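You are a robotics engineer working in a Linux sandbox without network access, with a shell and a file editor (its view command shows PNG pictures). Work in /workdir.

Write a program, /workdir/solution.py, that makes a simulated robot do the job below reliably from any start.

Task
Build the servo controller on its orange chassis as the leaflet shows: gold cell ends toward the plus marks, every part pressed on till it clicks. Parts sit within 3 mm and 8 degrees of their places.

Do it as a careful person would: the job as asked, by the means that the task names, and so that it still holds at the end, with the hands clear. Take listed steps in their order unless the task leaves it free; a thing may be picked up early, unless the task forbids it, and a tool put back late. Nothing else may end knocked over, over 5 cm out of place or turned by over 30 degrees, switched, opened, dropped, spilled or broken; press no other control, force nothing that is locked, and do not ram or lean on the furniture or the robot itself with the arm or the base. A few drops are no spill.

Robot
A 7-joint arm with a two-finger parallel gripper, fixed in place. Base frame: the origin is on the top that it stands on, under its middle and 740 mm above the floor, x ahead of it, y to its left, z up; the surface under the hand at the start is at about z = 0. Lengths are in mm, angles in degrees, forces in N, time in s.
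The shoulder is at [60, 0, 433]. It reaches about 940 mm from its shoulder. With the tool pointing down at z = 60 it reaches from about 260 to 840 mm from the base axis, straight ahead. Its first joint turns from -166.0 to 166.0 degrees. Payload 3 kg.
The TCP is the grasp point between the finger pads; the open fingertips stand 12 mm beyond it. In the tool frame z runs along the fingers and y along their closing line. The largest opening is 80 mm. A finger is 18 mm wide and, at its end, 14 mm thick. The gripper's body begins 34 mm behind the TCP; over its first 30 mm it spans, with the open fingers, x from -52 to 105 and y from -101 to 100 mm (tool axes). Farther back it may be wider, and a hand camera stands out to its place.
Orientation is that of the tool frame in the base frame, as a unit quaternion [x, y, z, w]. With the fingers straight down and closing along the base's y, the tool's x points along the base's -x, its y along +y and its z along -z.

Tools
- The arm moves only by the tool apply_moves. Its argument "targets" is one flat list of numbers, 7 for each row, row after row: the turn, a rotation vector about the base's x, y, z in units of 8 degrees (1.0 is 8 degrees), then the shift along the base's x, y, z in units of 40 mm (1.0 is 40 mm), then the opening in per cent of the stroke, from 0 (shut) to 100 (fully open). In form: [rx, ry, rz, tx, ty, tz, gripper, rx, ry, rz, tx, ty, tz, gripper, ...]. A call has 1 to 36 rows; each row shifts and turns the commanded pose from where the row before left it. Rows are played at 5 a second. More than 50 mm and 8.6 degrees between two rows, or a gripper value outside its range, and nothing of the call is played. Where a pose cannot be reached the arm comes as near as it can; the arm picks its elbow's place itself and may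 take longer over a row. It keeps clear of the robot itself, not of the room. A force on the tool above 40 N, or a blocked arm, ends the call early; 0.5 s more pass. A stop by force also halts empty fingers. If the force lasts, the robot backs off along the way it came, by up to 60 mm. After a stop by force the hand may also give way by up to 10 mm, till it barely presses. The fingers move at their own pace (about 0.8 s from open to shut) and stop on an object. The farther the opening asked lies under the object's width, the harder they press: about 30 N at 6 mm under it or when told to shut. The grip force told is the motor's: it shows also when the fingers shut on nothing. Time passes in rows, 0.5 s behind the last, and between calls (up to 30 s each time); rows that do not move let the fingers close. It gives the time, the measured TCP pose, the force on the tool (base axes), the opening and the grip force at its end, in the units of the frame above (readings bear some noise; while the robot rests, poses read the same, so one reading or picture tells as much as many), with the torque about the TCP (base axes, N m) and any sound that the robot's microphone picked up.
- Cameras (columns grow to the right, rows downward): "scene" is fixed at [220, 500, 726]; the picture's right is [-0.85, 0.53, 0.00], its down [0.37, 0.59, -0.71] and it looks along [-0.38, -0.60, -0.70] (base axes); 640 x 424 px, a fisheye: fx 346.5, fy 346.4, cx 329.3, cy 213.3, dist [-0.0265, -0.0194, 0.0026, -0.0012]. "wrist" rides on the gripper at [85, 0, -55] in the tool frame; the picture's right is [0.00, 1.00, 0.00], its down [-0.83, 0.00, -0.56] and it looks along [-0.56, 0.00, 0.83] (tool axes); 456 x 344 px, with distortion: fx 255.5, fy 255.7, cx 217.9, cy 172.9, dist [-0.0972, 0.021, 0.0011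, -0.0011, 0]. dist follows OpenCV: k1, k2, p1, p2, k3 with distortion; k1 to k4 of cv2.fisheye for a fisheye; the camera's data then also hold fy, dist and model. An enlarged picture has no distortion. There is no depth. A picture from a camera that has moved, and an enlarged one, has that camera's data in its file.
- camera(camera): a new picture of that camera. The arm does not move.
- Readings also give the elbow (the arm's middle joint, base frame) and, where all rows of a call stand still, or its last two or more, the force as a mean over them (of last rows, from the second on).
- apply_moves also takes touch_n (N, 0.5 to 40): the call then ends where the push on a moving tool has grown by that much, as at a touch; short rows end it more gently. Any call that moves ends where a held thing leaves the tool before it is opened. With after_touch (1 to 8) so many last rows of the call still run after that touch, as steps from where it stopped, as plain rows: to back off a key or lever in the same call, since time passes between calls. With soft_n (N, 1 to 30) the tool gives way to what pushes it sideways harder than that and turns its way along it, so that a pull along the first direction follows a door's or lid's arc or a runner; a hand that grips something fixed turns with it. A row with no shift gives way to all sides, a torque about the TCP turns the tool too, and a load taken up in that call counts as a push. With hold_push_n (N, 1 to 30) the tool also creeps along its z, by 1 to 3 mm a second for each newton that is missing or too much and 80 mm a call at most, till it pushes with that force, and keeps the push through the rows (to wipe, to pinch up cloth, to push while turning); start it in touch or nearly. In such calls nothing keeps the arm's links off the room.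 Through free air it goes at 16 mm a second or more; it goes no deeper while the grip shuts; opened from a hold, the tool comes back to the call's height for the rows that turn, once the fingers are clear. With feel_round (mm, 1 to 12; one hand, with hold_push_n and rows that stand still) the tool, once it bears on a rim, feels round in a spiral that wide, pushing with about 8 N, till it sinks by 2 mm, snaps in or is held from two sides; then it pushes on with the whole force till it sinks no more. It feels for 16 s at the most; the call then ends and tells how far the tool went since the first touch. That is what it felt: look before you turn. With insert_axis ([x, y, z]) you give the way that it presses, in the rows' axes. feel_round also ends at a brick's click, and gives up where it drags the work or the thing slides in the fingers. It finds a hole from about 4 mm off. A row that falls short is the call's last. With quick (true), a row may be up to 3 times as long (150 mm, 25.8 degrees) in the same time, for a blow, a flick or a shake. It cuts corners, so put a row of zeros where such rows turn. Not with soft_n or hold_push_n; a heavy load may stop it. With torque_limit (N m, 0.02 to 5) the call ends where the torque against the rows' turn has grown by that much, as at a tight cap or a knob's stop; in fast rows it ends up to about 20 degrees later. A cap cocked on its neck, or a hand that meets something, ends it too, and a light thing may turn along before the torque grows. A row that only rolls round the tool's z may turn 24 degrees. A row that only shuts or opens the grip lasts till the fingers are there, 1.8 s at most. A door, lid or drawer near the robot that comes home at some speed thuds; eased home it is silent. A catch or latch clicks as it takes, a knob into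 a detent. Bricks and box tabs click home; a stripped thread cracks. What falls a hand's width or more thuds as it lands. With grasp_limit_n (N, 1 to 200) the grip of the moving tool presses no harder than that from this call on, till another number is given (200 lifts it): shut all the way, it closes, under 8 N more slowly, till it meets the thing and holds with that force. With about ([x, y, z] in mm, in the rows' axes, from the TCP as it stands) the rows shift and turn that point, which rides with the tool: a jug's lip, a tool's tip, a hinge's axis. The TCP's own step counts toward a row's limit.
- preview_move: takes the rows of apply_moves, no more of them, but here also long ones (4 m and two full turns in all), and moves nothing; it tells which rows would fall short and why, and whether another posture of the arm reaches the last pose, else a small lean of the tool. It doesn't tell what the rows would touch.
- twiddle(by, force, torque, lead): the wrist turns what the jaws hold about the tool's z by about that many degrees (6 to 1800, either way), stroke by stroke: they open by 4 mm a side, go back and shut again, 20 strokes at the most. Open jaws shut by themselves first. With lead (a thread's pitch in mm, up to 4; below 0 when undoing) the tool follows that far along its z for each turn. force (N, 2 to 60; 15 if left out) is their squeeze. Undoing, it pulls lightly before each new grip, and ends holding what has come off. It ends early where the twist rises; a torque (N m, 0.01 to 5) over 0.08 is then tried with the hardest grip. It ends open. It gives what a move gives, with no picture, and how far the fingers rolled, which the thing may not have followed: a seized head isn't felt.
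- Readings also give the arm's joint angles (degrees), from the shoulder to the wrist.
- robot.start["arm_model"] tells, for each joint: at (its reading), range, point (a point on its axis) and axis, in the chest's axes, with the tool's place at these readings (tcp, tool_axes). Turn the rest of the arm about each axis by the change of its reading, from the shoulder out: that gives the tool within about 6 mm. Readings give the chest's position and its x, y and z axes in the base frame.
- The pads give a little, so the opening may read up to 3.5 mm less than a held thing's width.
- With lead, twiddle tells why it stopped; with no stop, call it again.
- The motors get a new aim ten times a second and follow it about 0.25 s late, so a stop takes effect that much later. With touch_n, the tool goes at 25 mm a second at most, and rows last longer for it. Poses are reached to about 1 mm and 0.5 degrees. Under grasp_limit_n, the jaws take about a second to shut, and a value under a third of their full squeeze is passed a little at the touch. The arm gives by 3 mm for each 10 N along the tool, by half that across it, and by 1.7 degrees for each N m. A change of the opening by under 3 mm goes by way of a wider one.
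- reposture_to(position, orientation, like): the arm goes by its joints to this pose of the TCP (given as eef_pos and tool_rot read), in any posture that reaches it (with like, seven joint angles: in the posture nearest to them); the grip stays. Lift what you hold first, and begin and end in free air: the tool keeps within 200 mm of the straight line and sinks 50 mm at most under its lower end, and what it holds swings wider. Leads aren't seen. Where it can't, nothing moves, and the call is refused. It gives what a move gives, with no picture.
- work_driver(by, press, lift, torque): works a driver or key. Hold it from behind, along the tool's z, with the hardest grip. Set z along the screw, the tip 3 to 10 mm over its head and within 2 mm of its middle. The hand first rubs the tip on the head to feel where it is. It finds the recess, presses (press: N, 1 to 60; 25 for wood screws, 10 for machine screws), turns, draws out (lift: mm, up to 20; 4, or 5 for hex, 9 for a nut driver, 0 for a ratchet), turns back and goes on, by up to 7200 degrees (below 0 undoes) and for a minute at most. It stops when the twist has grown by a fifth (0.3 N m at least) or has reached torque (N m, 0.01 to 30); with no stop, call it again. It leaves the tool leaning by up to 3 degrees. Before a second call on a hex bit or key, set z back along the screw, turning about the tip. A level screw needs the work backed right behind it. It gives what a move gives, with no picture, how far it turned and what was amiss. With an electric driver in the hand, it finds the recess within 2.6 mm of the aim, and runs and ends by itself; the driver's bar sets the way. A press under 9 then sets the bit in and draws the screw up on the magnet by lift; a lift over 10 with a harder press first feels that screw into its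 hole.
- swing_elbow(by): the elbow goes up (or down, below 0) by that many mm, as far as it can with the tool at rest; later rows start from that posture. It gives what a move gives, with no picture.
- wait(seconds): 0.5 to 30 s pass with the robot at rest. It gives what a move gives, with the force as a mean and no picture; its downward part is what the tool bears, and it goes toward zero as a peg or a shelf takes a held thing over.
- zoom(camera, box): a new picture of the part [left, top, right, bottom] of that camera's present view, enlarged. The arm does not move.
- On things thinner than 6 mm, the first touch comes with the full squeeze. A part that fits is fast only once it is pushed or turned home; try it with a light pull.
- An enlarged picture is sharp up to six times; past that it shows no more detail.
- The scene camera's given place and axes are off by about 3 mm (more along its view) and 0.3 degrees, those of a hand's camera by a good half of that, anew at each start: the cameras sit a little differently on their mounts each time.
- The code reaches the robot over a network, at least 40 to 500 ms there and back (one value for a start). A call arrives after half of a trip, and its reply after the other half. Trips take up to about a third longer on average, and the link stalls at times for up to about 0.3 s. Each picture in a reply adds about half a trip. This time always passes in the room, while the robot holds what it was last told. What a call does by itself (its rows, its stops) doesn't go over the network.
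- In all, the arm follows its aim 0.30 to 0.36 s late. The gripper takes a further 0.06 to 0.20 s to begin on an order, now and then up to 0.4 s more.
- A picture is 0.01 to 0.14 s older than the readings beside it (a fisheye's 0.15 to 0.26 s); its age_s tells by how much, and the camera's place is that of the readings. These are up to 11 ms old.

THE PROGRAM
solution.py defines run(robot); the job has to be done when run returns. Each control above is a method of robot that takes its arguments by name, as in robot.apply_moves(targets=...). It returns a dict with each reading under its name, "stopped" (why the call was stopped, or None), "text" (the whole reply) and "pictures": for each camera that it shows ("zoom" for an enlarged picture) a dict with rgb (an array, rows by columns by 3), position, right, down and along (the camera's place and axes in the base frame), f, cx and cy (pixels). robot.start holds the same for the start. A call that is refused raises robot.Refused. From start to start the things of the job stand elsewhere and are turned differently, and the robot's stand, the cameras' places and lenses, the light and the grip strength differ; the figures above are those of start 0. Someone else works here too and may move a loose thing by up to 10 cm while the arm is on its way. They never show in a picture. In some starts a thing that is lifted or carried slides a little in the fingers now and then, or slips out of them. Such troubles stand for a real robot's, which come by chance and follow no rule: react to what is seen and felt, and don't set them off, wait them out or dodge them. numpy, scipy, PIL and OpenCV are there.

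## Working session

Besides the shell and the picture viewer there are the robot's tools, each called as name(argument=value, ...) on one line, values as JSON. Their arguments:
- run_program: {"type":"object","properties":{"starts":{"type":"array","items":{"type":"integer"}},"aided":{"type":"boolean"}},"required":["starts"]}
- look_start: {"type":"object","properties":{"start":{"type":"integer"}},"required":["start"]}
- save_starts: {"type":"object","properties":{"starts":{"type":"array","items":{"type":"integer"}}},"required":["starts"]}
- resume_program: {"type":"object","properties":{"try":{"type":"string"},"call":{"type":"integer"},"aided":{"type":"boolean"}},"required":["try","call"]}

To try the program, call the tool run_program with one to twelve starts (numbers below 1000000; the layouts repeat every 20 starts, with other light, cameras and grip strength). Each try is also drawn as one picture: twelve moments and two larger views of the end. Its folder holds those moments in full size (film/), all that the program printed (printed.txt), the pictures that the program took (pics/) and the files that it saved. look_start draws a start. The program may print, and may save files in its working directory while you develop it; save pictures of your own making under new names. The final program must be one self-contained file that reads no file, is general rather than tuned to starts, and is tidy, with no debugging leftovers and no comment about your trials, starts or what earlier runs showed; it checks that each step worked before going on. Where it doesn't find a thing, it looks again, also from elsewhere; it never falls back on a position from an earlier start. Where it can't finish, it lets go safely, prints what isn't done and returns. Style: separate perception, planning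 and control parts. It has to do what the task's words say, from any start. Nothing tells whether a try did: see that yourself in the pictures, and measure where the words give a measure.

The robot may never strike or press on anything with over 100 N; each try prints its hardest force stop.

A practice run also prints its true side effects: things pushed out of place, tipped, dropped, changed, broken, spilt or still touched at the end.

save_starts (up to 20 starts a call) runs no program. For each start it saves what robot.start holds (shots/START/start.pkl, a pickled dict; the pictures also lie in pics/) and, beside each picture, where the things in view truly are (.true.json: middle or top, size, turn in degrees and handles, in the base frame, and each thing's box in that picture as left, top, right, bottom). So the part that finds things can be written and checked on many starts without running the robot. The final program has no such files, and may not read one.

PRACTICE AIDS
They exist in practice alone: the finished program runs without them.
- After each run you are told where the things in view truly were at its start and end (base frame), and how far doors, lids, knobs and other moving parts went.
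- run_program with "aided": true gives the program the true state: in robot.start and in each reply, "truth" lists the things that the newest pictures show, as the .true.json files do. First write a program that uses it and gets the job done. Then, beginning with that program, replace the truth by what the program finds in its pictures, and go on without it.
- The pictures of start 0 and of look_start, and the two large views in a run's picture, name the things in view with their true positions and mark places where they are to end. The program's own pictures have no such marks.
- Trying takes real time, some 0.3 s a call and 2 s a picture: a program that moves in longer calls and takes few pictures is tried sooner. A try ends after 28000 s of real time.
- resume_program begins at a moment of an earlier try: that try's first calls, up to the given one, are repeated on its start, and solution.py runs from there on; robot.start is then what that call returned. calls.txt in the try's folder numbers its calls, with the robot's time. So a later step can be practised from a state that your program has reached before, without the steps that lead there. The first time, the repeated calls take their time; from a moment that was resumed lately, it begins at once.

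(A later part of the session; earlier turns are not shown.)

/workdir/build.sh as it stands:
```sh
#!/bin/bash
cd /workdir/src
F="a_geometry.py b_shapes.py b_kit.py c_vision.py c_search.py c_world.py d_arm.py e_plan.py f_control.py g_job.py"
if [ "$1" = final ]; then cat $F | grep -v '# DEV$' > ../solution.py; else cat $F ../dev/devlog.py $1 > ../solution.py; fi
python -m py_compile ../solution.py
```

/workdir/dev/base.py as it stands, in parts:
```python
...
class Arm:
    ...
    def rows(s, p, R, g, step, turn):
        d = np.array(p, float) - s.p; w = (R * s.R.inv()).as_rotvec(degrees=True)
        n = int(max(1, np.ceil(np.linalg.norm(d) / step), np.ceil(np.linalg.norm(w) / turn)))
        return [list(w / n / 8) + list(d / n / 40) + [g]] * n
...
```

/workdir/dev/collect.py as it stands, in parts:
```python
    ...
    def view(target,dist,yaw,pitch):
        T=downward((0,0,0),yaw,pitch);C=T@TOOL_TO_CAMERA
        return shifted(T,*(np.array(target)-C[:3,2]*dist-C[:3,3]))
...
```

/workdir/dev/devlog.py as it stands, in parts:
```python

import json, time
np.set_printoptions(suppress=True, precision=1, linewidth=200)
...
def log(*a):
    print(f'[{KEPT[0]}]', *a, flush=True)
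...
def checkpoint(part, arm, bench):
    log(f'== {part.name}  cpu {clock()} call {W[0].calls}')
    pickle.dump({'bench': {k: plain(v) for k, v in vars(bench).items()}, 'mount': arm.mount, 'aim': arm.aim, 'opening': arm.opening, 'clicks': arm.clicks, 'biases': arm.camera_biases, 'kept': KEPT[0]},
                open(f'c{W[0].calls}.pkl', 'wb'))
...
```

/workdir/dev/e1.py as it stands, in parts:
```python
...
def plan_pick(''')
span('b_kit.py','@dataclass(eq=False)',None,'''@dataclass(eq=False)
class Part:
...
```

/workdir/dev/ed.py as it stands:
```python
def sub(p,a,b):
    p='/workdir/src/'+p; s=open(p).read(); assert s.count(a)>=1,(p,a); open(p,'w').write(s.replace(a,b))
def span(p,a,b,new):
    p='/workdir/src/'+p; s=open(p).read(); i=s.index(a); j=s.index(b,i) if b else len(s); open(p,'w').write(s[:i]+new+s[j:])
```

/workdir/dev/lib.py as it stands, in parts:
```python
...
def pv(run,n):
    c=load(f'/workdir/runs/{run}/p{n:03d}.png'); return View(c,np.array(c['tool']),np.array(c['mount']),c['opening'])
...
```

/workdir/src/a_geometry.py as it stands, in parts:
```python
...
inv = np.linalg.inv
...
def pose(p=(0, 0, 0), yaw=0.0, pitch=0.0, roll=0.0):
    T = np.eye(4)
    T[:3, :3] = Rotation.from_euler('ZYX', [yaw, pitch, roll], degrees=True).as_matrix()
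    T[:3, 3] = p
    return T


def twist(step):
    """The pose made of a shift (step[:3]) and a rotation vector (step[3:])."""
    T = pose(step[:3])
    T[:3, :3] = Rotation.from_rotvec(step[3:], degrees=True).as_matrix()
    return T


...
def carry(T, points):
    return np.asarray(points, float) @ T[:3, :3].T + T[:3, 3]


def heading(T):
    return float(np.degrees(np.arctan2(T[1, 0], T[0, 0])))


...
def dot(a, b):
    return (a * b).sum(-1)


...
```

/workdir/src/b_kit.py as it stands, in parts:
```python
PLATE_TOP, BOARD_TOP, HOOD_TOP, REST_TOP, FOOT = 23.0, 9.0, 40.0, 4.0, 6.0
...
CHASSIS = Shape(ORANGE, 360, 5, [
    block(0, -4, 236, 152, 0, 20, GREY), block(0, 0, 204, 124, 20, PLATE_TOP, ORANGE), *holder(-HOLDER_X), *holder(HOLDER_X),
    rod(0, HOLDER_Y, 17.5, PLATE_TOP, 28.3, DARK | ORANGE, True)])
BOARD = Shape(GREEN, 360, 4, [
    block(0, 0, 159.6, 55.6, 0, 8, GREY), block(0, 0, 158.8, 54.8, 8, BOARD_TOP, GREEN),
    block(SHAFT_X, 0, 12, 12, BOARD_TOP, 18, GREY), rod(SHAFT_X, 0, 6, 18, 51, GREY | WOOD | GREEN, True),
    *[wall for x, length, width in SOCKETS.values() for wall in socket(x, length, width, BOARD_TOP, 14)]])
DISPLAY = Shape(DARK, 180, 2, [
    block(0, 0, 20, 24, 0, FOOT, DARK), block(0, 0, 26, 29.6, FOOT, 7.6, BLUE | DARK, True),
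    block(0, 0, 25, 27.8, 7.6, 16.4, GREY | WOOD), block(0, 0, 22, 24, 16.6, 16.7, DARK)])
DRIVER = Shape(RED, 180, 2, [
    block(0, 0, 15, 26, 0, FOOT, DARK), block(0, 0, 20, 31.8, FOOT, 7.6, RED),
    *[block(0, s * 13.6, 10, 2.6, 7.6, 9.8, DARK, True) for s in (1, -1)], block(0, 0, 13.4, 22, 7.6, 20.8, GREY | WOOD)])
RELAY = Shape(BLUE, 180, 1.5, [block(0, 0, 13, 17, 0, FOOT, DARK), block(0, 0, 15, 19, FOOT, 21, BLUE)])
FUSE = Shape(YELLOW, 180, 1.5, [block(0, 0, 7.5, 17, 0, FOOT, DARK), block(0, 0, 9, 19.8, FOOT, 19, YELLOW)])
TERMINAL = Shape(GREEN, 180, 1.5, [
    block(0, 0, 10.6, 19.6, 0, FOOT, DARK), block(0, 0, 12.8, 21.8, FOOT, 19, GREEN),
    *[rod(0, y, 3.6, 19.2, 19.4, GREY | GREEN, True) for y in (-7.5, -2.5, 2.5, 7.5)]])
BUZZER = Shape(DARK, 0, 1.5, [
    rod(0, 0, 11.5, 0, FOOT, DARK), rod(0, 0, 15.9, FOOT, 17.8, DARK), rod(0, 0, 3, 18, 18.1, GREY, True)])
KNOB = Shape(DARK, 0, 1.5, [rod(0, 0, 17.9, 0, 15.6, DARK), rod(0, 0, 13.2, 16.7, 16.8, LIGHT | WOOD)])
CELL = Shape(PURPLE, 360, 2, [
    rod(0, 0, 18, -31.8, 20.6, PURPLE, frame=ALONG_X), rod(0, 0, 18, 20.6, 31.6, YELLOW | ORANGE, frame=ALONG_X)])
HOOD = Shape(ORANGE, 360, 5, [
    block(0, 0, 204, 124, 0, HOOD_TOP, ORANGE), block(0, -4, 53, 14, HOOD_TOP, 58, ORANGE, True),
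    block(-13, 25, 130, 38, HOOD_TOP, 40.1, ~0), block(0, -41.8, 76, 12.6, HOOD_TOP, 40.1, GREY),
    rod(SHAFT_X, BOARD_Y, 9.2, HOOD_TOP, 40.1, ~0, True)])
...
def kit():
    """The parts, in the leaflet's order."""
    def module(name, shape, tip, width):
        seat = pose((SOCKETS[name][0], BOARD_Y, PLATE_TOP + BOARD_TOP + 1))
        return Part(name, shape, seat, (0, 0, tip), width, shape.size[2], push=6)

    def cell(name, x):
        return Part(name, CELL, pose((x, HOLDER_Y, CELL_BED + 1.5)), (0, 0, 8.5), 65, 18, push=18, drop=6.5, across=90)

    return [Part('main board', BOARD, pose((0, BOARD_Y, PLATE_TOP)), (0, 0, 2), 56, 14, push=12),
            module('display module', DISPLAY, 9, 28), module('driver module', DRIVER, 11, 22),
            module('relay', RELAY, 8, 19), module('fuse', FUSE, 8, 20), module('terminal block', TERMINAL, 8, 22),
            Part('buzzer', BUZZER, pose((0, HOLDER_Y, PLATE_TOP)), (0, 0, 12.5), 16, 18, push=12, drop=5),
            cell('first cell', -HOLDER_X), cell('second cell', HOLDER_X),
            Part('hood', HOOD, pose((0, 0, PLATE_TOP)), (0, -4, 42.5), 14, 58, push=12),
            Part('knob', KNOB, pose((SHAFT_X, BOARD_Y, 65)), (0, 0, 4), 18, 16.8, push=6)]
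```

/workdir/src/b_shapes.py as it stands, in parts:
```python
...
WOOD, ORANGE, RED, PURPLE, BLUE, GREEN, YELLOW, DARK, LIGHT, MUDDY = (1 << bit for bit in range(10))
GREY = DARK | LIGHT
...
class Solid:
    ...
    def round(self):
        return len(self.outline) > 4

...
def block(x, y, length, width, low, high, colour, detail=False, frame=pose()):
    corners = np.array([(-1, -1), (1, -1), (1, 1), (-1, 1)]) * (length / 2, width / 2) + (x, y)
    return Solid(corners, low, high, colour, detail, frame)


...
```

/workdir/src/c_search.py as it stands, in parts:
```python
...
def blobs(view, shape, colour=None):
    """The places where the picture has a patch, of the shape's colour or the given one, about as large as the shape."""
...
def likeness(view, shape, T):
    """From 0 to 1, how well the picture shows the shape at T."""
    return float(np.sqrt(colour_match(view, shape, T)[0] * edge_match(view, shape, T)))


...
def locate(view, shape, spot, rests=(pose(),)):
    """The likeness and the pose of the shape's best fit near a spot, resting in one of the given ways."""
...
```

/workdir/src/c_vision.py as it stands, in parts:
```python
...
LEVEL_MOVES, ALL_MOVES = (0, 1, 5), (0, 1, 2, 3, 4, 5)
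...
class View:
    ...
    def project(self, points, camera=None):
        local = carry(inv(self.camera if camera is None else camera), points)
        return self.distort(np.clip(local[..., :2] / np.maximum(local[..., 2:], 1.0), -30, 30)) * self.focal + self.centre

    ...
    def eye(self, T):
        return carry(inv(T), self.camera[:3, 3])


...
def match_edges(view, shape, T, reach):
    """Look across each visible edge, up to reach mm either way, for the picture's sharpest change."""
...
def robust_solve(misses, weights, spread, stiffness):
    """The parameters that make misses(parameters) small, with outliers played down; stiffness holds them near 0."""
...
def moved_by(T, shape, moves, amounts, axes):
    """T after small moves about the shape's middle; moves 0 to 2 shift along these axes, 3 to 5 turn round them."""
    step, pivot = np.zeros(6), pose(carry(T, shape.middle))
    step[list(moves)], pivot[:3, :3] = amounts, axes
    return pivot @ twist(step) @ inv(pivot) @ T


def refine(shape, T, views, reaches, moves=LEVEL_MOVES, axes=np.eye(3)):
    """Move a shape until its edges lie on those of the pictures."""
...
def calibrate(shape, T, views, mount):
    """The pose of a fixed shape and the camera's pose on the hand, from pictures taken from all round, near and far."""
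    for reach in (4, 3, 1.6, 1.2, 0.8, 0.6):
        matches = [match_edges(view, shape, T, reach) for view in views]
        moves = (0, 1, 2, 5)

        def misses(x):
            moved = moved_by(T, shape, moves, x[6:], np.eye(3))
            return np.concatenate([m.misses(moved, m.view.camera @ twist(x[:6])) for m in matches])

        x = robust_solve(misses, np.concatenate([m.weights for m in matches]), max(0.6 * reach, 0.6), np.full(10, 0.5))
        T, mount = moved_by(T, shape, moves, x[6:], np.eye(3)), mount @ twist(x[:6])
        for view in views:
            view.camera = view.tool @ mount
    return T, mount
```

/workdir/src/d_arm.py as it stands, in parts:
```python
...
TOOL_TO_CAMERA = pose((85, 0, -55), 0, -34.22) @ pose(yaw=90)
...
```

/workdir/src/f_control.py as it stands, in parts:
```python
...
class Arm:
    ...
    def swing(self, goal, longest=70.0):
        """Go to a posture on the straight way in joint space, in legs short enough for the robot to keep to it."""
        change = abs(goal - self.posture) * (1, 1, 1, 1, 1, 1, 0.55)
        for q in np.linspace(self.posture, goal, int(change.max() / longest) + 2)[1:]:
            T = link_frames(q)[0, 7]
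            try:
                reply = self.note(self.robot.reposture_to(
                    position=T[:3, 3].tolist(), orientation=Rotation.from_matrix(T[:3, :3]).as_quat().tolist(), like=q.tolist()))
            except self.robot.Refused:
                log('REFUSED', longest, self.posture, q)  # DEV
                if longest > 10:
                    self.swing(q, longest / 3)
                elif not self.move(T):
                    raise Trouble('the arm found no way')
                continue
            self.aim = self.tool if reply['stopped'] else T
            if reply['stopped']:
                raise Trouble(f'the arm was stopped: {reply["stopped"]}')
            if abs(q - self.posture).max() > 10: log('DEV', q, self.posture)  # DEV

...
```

View /workdir/dev/m.png

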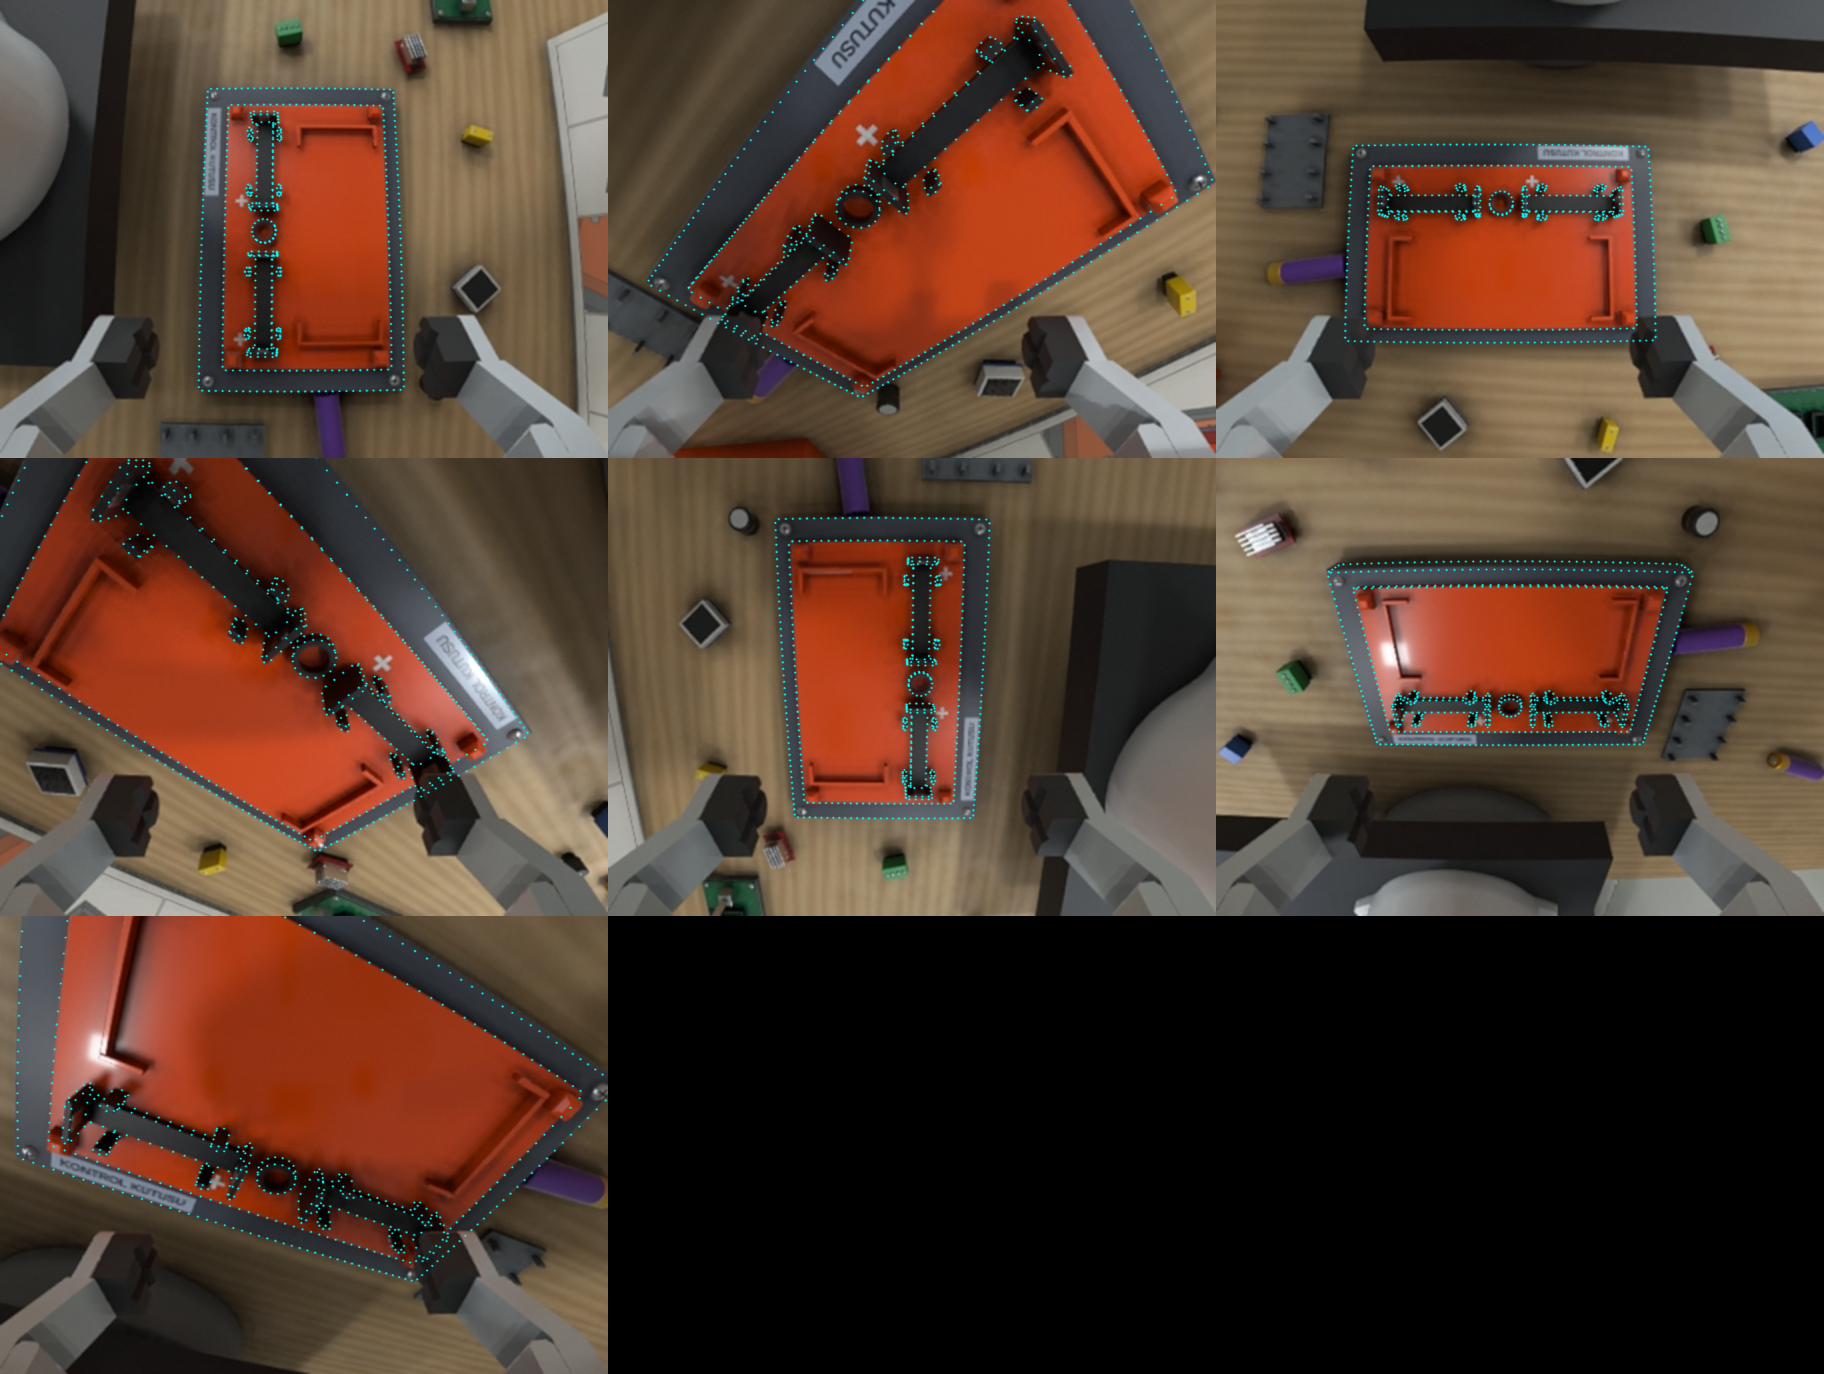

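```bash
cd /workdir/dev; cat > t15.py <<'EOF'
from lib import *
from scipy.optimize import least_squares
def bundle(vs,T,free_f,free_dims,fixT=False):
  Fs=[refine(CHASSIS,T,[v],(8,6,5,4,3,2,1.6,1.2,.8,.6),ALL_MOVES) for v in vs]
  ms=[match_edges(v,CHASSIS,F,1.0) for v,F in zip(vs,Fs)]
  def pts(m,x):
    P=m.rows[:,:3].copy(); i=m.rows[:,14]
    if free_dims:
      b=i==0; P[b,0]+=np.where(abs(P[b,0])>117.9,np.sign(P[b,0])*x[11],0); P[b,1]+=np.where(P[b,1]>71.9,x[12],0)-np.where(P[b,1]<-79.9,x[13],0); P[b,2]+=np.where(P[b,2]>19,x[16],0)
      b=i==1; P[b,0]+=np.where(abs(P[b,0])>101.9,np.sign(P[b,0])*x[14],0); P[b,1]+=np.where(abs(P[b,1])>61.9,np.sign(P[b,1])*x[15],0)
    return P
  def res(x):
    G=T if fixT else moved_by(T,CHASSIS,(0,1,2,5),x[6:10],np.eye(3)); out=[]
    for m in ms:
      u=m.view.project(carry(G,pts(m,x)),m.view.camera@twist(x[:6]))
      if free_f: u=(u-m.view.centre)*(1+x[10]/100)+m.view.centre
      out.append(dot(u-m.targets,m.normals)*np.sqrt(m.weights))
    return np.concatenate(out+[x*0.03])
  r=least_squares(res,np.zeros(17),loss='soft_l1',f_scale=.4); r=least_squares(res,r.x,loss='cauchy',f_scale=.4)
  x=r.x; p=carry(twist(x[:6]),(0,0,100))-(0,0,100)
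  print(free_f,free_dims,fixT,'cost',round(r.cost),'mount',x[:6],'at100',p,'T',x[6:10],'f%',x[10].round(2),'dims',x[11:])
for run,rng,T in (('027_start2',range(7,14),pose((270,-50,0),-90)),('027_start4',range(7,15),pose((270,50,0),-90))):
  vs=[pv(run,n) for n in rng]
  for a in ((0,0),(1,0),(0,1),(1,1),(0,1,1),(1,1,1)): bundle(vs,T,*a)
EOF
python t15.py
```

```text
0 0 False cost 195 mount [ 1.15  1.77  1.87 -0.21  0.18  0.05] at100 [1.48 2.14 1.87] T [ 0.02  0.01 -0.3   0.07] f% 0.0 dims [0. 0. 0. 0. 0. 0.]
1 0 False cost 177 mount [ 1.14  1.39  0.67 -0.28  0.19  0.04] at100 [1.47 1.87 0.67] T [-0.    0.04 -0.8   0.08] f% 1.0 dims [0. 0. 0. 0. 0. 0.]
0 1 False cost 138 mount [ 1.1   1.93  1.4  -0.17  0.2  -0.06] at100 [1.46 2.22 1.4 ] T [ 0.02  0.02 -0.22  0.17] f% 0.0 dims [ 2.09  1.93  1.25  0.19  0.18 -1.79]
1 1 False cost 136 mount [ 1.11  1.72  1.16 -0.21  0.2  -0.04] at100 [1.46 2.08 1.15] T [ 0.01  0.03 -0.43  0.16] f% 0.4 dims [ 1.79  1.7   1.08  0.04  0.09 -1.69]
0 1 1 cost 140 mount [ 1.16  2.15  1.2  -0.13  0.18  0.1 ] at100 [1.47 2.38 1.2 ] T [ 0. -0.  0. -0.] f% 0.0 dims [ 2.1   1.97  1.21  0.21  0.17 -1.85]
1 1 1 cost 139 mount [ 1.15  2.14  0.92 -0.14  0.18  0.1 ] at100 [1.47 2.38 0.92] T [ 0. -0. -0. -0.] f% 0.28 dims [ 1.91  1.82  1.09  0.08  0.1  -1.82]
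0 0 False cost 229 mount [ 1.7   0.15  1.56 -0.19  0.12 -0.12] at100 [1.91 0.48 1.56] T [ 0.07  0.27 -0.38  0.03] f% 0.0 dims [0. 0. 0. 0. 0. 0.]
1 0 False cost 215 mount [ 1.74 -0.36  0.59 -0.29  0.11 -0.09] at100 [1.92 0.14 0.59] T [ 0.06  0.29 -0.93 -0.  ] f% 0.96 dims [0. 0. 0. 0. 0. 0.]
0 1 False cost 187 mount [ 1.63  0.13  1.31 -0.19  0.14 -0.2 ] at100 [1.88 0.47 1.31] T [ 0.04  0.3  -0.37  0.11] f% -0.0 dims [ 1.77  1.68  1.13  0.11  0.11 -1.36]
1 1 False cost 185 mount [ 1.64 -0.08  0.93 -0.23  0.14 -0.2 ] at100 [1.89 0.32 0.93] T [ 0.03  0.3  -0.6   0.11] f% 0.48 dims [ 1.38  1.42  0.93 -0.05  0.03 -1.23]
0 1 1 cost 211 mount [ 1.58  0.53  1.11 -0.12  0.15 -0.1 ] at100 [1.84 0.73 1.11] T [-0. -0. -0.  0.] f% 0.0 dims [ 1.83  1.76  1.07 -0.06  0.06 -1.53]
1 1 1 cost 210 mount [ 1.59  0.53  0.86 -0.12  0.14 -0.1 ] at100 [1.84 0.74 0.85] T [ 0.  0. -0.  0.] f% 0.23 dims [ 1.65  1.65  0.97 -0.13  0.01 -1.5 ]
```

```bash
cd /workdir/dev; cat > t16.py <<'EOF'
from lib import *
run='027_start4'
items=[(BOARD,86,(399,218),83),(DISPLAY,92,(267,389),118),(DRIVER,98,(279,262),41),(RELAY,104,(407,107),21),(FUSE,110,(249,217),117),(TERMINAL,122,(408,-14),-34),(BUZZER,134,(140,270),0),(CELL,167,(195,-284),91),(HOOD,173,(344,-194),-92),(KNOB,179,(153,-248),0)]
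mounts={'run':(None,-.5),'free':([ 1.63,0.13,1.31,-0.19,0.14,-0.2],-.37),'fixT':([1.58,0.53,1.11,-0.12,0.15,-0.1],0),'fixTz0':([1.58,0.53,0.2,-0.12,0.15,-0.1],0)}
for name,(m,z) in mounts.items():
  E=[]
  for sh,n,xy,yaw in items:
    v=pv(run,n-2); 
    if m is not None: v.camera=v.tool@TOOL_TO_CAMERA@twist(np.array(m))
    T=pose((*xy,z),yaw); T0=T
    T=refine(sh,T,[v],(2,1.5,1,.6))
    Tz=refine(sh,T,[v],(1,.6,.6),(0,1,2,5))
    d=(T0-T)[:3,3]@v.tool[:3,:3]; E.append([*d[:2],Tz[2,3]])
  E=np.array(E); print(name); print(E.T, E.mean(0))
EOF
python t16.py
```

```text
run
[[-0.29  0.98 -0.08  1.1   0.1   0.05  0.42  0.38 -0.02  0.56]
 [-0.28 -0.73 -0.2  -0.24 -0.63 -0.13 -0.58 -0.22 -0.59 -0.7 ]
 [ 0.01  0.03 -0.91  0.56 -0.65  0.4   0.25 -0.48 -0.32 -0.39]] [ 0.32 -0.43 -0.15]
free
[[-0.42  0.96 -0.13  1.05  0.07  0.02  0.48  0.36 -0.17  0.56]
 [-0.28 -0.73 -0.21 -0.25 -0.65 -0.13 -0.6  -0.23 -0.57 -0.7 ]
 [ 0.27  0.34 -0.62  0.86 -0.39  0.71  0.6  -0.17 -0.03 -0.1 ]] [ 0.28 -0.43  0.15]
fixT
[[-0.33  0.99 -0.09  1.08  0.11  0.05  0.67  0.39 -0.08  0.59]
 [-0.23 -0.67 -0.16 -0.2  -0.58 -0.08 -0.53 -0.17 -0.58 -0.64]
 [ 0.53  0.63 -0.31  1.16 -0.12  0.95  0.8   0.1   0.26  0.21]] [ 0.34 -0.38  0.42]
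fixTz0
[[ 0.    1.1  -0.01  1.11  0.19  0.19  0.76  0.57 -0.41  0.8 ]
 [-0.03 -0.66 -0.15 -0.2  -0.57 -0.05 -0.54 -0.32 -0.91 -0.62]
 [ 1.31  1.39  0.43  1.94  0.67  1.59  1.73  0.2   0.74  0.98]] [ 0.43 -0.41  1.1 ]
```

```bash
cd /workdir/dev; cat > /tmp/e.py <<'EOF'
from ed import *
sub('b_kit.py', "block(0, -4, 236, 152, 0, 20, GREY), block(0, 0, 204, 124, 20, PLATE_TOP, ORANGE)", "block(0, -3.6, 240, 155, 0, 18.4, GREY), block(0, 0, 204, 124, 20, PLATE_TOP, ORANGE)")
EOF
PYTHONPATH=. python /tmp/e.py
cat > t15.py <<'EOF'
from lib import *
rng_=np.random.default_rng(0)
def cal(shape,T,views,mount,reaches,pre):
    places=[refine(shape,T,[v],pre,(0,1,2,5)) for v in views] if pre else None
    for k,reach in enumerate(reaches):
        matches = [match_edges(view, shape, places[i] if pre and k==0 else T, reach) for i,view in enumerate(views)]
        moves = (0, 1, 2, 5)
        def misses(x):
            moved = moved_by(T, shape, moves, x[6:], np.eye(3))
            return np.concatenate([m.misses(moved, m.view.camera @ twist(x[:6])) for m in matches])
        x = robust_solve(misses, np.concatenate([m.weights for m in matches]), 3 if pre and k==0 else max(0.6 * reach, 0.6), np.full(10, 0.5))
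        T, mount = moved_by(T, shape, moves, x[6:], np.eye(3)), mount @ twist(x[:6])
        for view in views: view.camera = view.tool @ mount
    return T,mount
for run,rng,T in (('027_start2',range(7,14),pose((270,-50,0),-90)),('027_start4',range(7,15),pose((270,50,0),-90))):
  vs=[pv(run,n) for n in rng]
  v=pv(run,3); print([ (round(s,2),F[:3,3],heading(F)) for n in (2,3,4,5) for v in [pv(run,n)] for spot in blobs(v,CHASSIS) for s,F in [locate(v,CHASSIS,spot)] if F is not None])
  for reaches,pre in (((4,3,1.6,1.2,.8,.6),None),((10,8,6,5,4,3,1.6,1.2,.8,.6),None),((1.6,1.6,1.2,.8,.6),(10,8,6,4,3,2))):
    out=[]
    for k in range(8):
      T0=T@pose((*rng_.normal(0,3,2),0),rng_.normal(0,1.5)); M=TOOL_TO_CAMERA@twist(np.r_[rng_.normal(0,1.5,3),rng_.normal(0,.2,3)])
      for v in vs: v.camera=v.tool@M
      F,M=cal(CHASSIS,T0,vs,M,reaches,pre)
      out.append([*(F-T)[:3,3],heading(F)+90,*carry(inv(TOOL_TO_CAMERA)@M,(0,0,100))-(0,0,100),np.median([likeness(v,CHASSIS,F) for v in vs])])
    print(reaches,pre); print(np.array(out))
EOF
python t15.py
```

```text
[(0.86, array([266.83, -53.24,   0.  ]), -89.89050861132444), (0.3, array([ 406.54, -427.59,    0.  ]), 85.28992195048221), (0.8, array([265.23, -49.82,   0.  ]), -90.01650304034956), (0.31, array([ 383.62, -411.93,    0.  ]), -123.76216775673441), (0.83, array([265.96, -46.74,   0.  ]), -89.85012671549447), (0.3, array([ 378.69, -389.07,    0.  ]), 64.55443591306113), (0.83, array([269.59, -54.93,   0.  ]), -89.9745439400208)]
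(4, 3, 1.6, 1.2, 0.8, 0.6) None
[[ 0.02  0.02 -6.44  0.25  1.42 -1.23  6.81  0.72]
 [-2.53  3.32 -2.34  0.47 -3.49 -1.97 -3.29  0.46]
 [ 0.02  0.02 -6.44  0.25  1.42 -1.23  6.8   0.72]
 [ 0.01 -0.   -0.29  0.23  1.43  2.2   1.71  0.81]
 [ 0.06 -0.04 -2.8  -0.08  1.43  1.38  4.    0.69]
 [ 0.01 -0.   -0.29  0.23  1.43  2.2   1.71  0.81]
 [ 0.01 -0.   -0.29  0.22  1.43  2.2   1.71  0.81]
 [ 0.01 -0.   -0.29  0.23  1.43  2.2   1.71  0.81]]
(10, 8, 6, 5, 4, 3, 1.6, 1.2, 0.8, 0.6) None
[[ 0.01 -0.   -0.29  0.23  1.43  2.2   1.71  0.81]
 [ 0.01 -0.   -0.29  0.23  1.43  2.2   1.71  0.81]
 [ 0.01 -0.   -0.29  0.23  1.43  2.2   1.71  0.81]
 [ 0.01 -0.   -0.29  0.23  1.43  2.2   1.71  0.81]
 [ 0.01 -0.   -0.29  0.23  1.43  2.2   1.71  0.81]
 [ 0.01 -0.   -0.29  0.23  1.43  2.2   1.71  0.81]
 [ 0.01 -0.   -0.29  0.23  1.43  2.2   1.71  0.81]
 [ 0.01 -0.   -0.29  0.23  1.43  2.2   1.71  0.81]]
(1.6, 1.6, 1.2, 0.8, 0.6) (10, 8, 6, 4, 3, 2)
[[ 0.01 -0.   -0.29  0.23  1.43  2.2   1.71  0.81]
 [ 0.01 -0.   -0.29  0.23  1.43  2.2   1.71  0.81]
 [ 0.01 -0.   -0.29  0.23  1.43  2.2   1.71  0.81]
 [ 0.01 -0.   -0.29  0.23  1.43  2.2   1.71  0.81]
 [ 0.01 -0.   -0.29  0.23  1.43  2.2   1.71  0.81]
 [ 0.01 -0.   -0.29  0.23  1.43  2.2   1.71  0.81]
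 [ 0.01 -0.   -0.29  0.23  1.43  2.2   1.71  0.81]
 [ 0.01 -0.   -0.29  0.23  1.43  2.2   1.71  0.81]]
[(0.85, array([268.32,  47.97,   0.  ]), -90.18065555336534), (0.28, array([ 348.58, -198.44,    0.  ]), -100.87994458932793), (0.72, array([267.37,  50.61,   0.  ]), -90.09210263798688), (0.37, array([ 346.08, -190.52,    0.  ]), -92.29610823629163), (0.7, array([267.83,  50.66,   0.  ]), -90.12270629429145), (0.38, array([ 334.93, -185.27,    0.  ]), 87.04471121004613), (0.3, array([ 357.79, -211.32,    0.  ]), 96.32330541911121), (0.86, array([270.14,  46.81,   0.  ]), -90.17186684215295)]
(4, 3, 1.6, 1.2, 0.8, 0.6) None
[[ 0.02  0.25 -0.34  0.04  1.88  0.5   1.39  0.78]
 [ 0.02  0.25 -0.34  0.04  1.88  0.5   1.39  0.78]
 [-5.06  5.29  0.92 -4.76  4.73 -5.04 -3.92  0.47]
 [ 5.27  3.37 -1.37 -2.07 -0.93  3.83  2.3   0.44]
 [ 0.02  0.25 -0.34  0.04  1.88  0.5   1.39  0.78]
 [ 0.02  0.25 -0.34  0.04  1.88  0.5   1.39  0.78]
 [ 2.89 -7.22 -6.87 -0.33 -1.54 -2.41  6.96  0.39]
 [ 0.02  0.25 -0.34  0.04  1.88  0.5   1.39  0.78]]
(10, 8, 6, 5, 4, 3, 1.6, 1.2, 0.8, 0.6) None
[[ 0.02  0.25 -0.34  0.04  1.88  0.5   1.39  0.78]
 [ 0.02  0.25 -0.34  0.04  1.88  0.5   1.39  0.78]
 [ 0.02  0.25 -0.34  0.04  1.88  0.5   1.39  0.78]
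 [ 0.02  0.25 -0.34  0.04  1.88  0.5   1.39  0.78]
 [ 0.02  0.25 -0.34  0.04  1.88  0.5   1.39  0.78]
 [ 0.02  0.25 -0.34  0.04  1.88  0.5   1.39  0.78]
 [ 0.02  0.25 -0.34  0.04  1.88  0.5   1.39  0.78]
 [ 0.02  0.25 -0.34  0.04  1.88  0.5   1.39  0.78]]
(1.6, 1.6, 1.2, 0.8, 0.6) (10, 8, 6, 4, 3, 2)
[[ 0.02  0.25 -0.34  0.04  1.88  0.5   1.39  0.78]
 [ 0.02  0.25 -0.34  0.04  1.88  0.5   1.39  0.78]
 [ 0.02  0.25 -0.34  0.04  1.88  0.5   1.39  0.78]
 [ 0.02  0.25 -0.33  0.04  1.88  0.5   1.39  0.78]
 [ 0.02  0.25 -0.34  0.04  1.88  0.5   1.39  0.78]
 [ 0.02  0.25 -0.33  0.04  1.88  0.5   1.39  0.78]
 [ 0.02  0.25 -0.34  0.04  1.88  0.5   1.39  0.78]
 [ 0.02  0.25 -0.34  0.04  1.88  0.5   1.39  0.78]]
```

```bash
cd /workdir/dev; cat > /tmp/e.py <<'EOF'
from ed import *
sub('c_vision.py', "for reach in (4, 3, 1.6, 1.2, 0.8, 0.6):", "for reach in (10, 8, 6, 5, 4, 3, 1.6, 1.2, 0.8, 0.6):")
sub('f_control.py', "except self.robot.Refused:\n                log('REFUSED', longest, self.posture, q)  # DEV", "except self.robot.Refused:\n                log('REFUSED', round(longest), self.posture, q, str(sys.exc_info()[1])[:150], self.width)  # DEV")
sub('b_kit.py', "block(0, -4, 53, 14, HOOD_TOP, 58", "block(0, -5, 53, 14, HOOD_TOP, 58")
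sub('b_kit.py', "(0, -4, 42.5)", "(0, -5, 42.5)")
EOF
PYTHONPATH=. python /tmp/e.py; sed -i 's/^import json, time/import json, time, sys/' devlog.py
cat > exp2.py <<'EOF'

def assemble(arm, bench):
    checkpoint(bench.parts[0], arm, bench)
    print('MISSING', [p.name for p in bench.parts if p.place is None])
EOF
cd ..; ./build.sh ../dev/exp2.py
```

```text
(no output)
```

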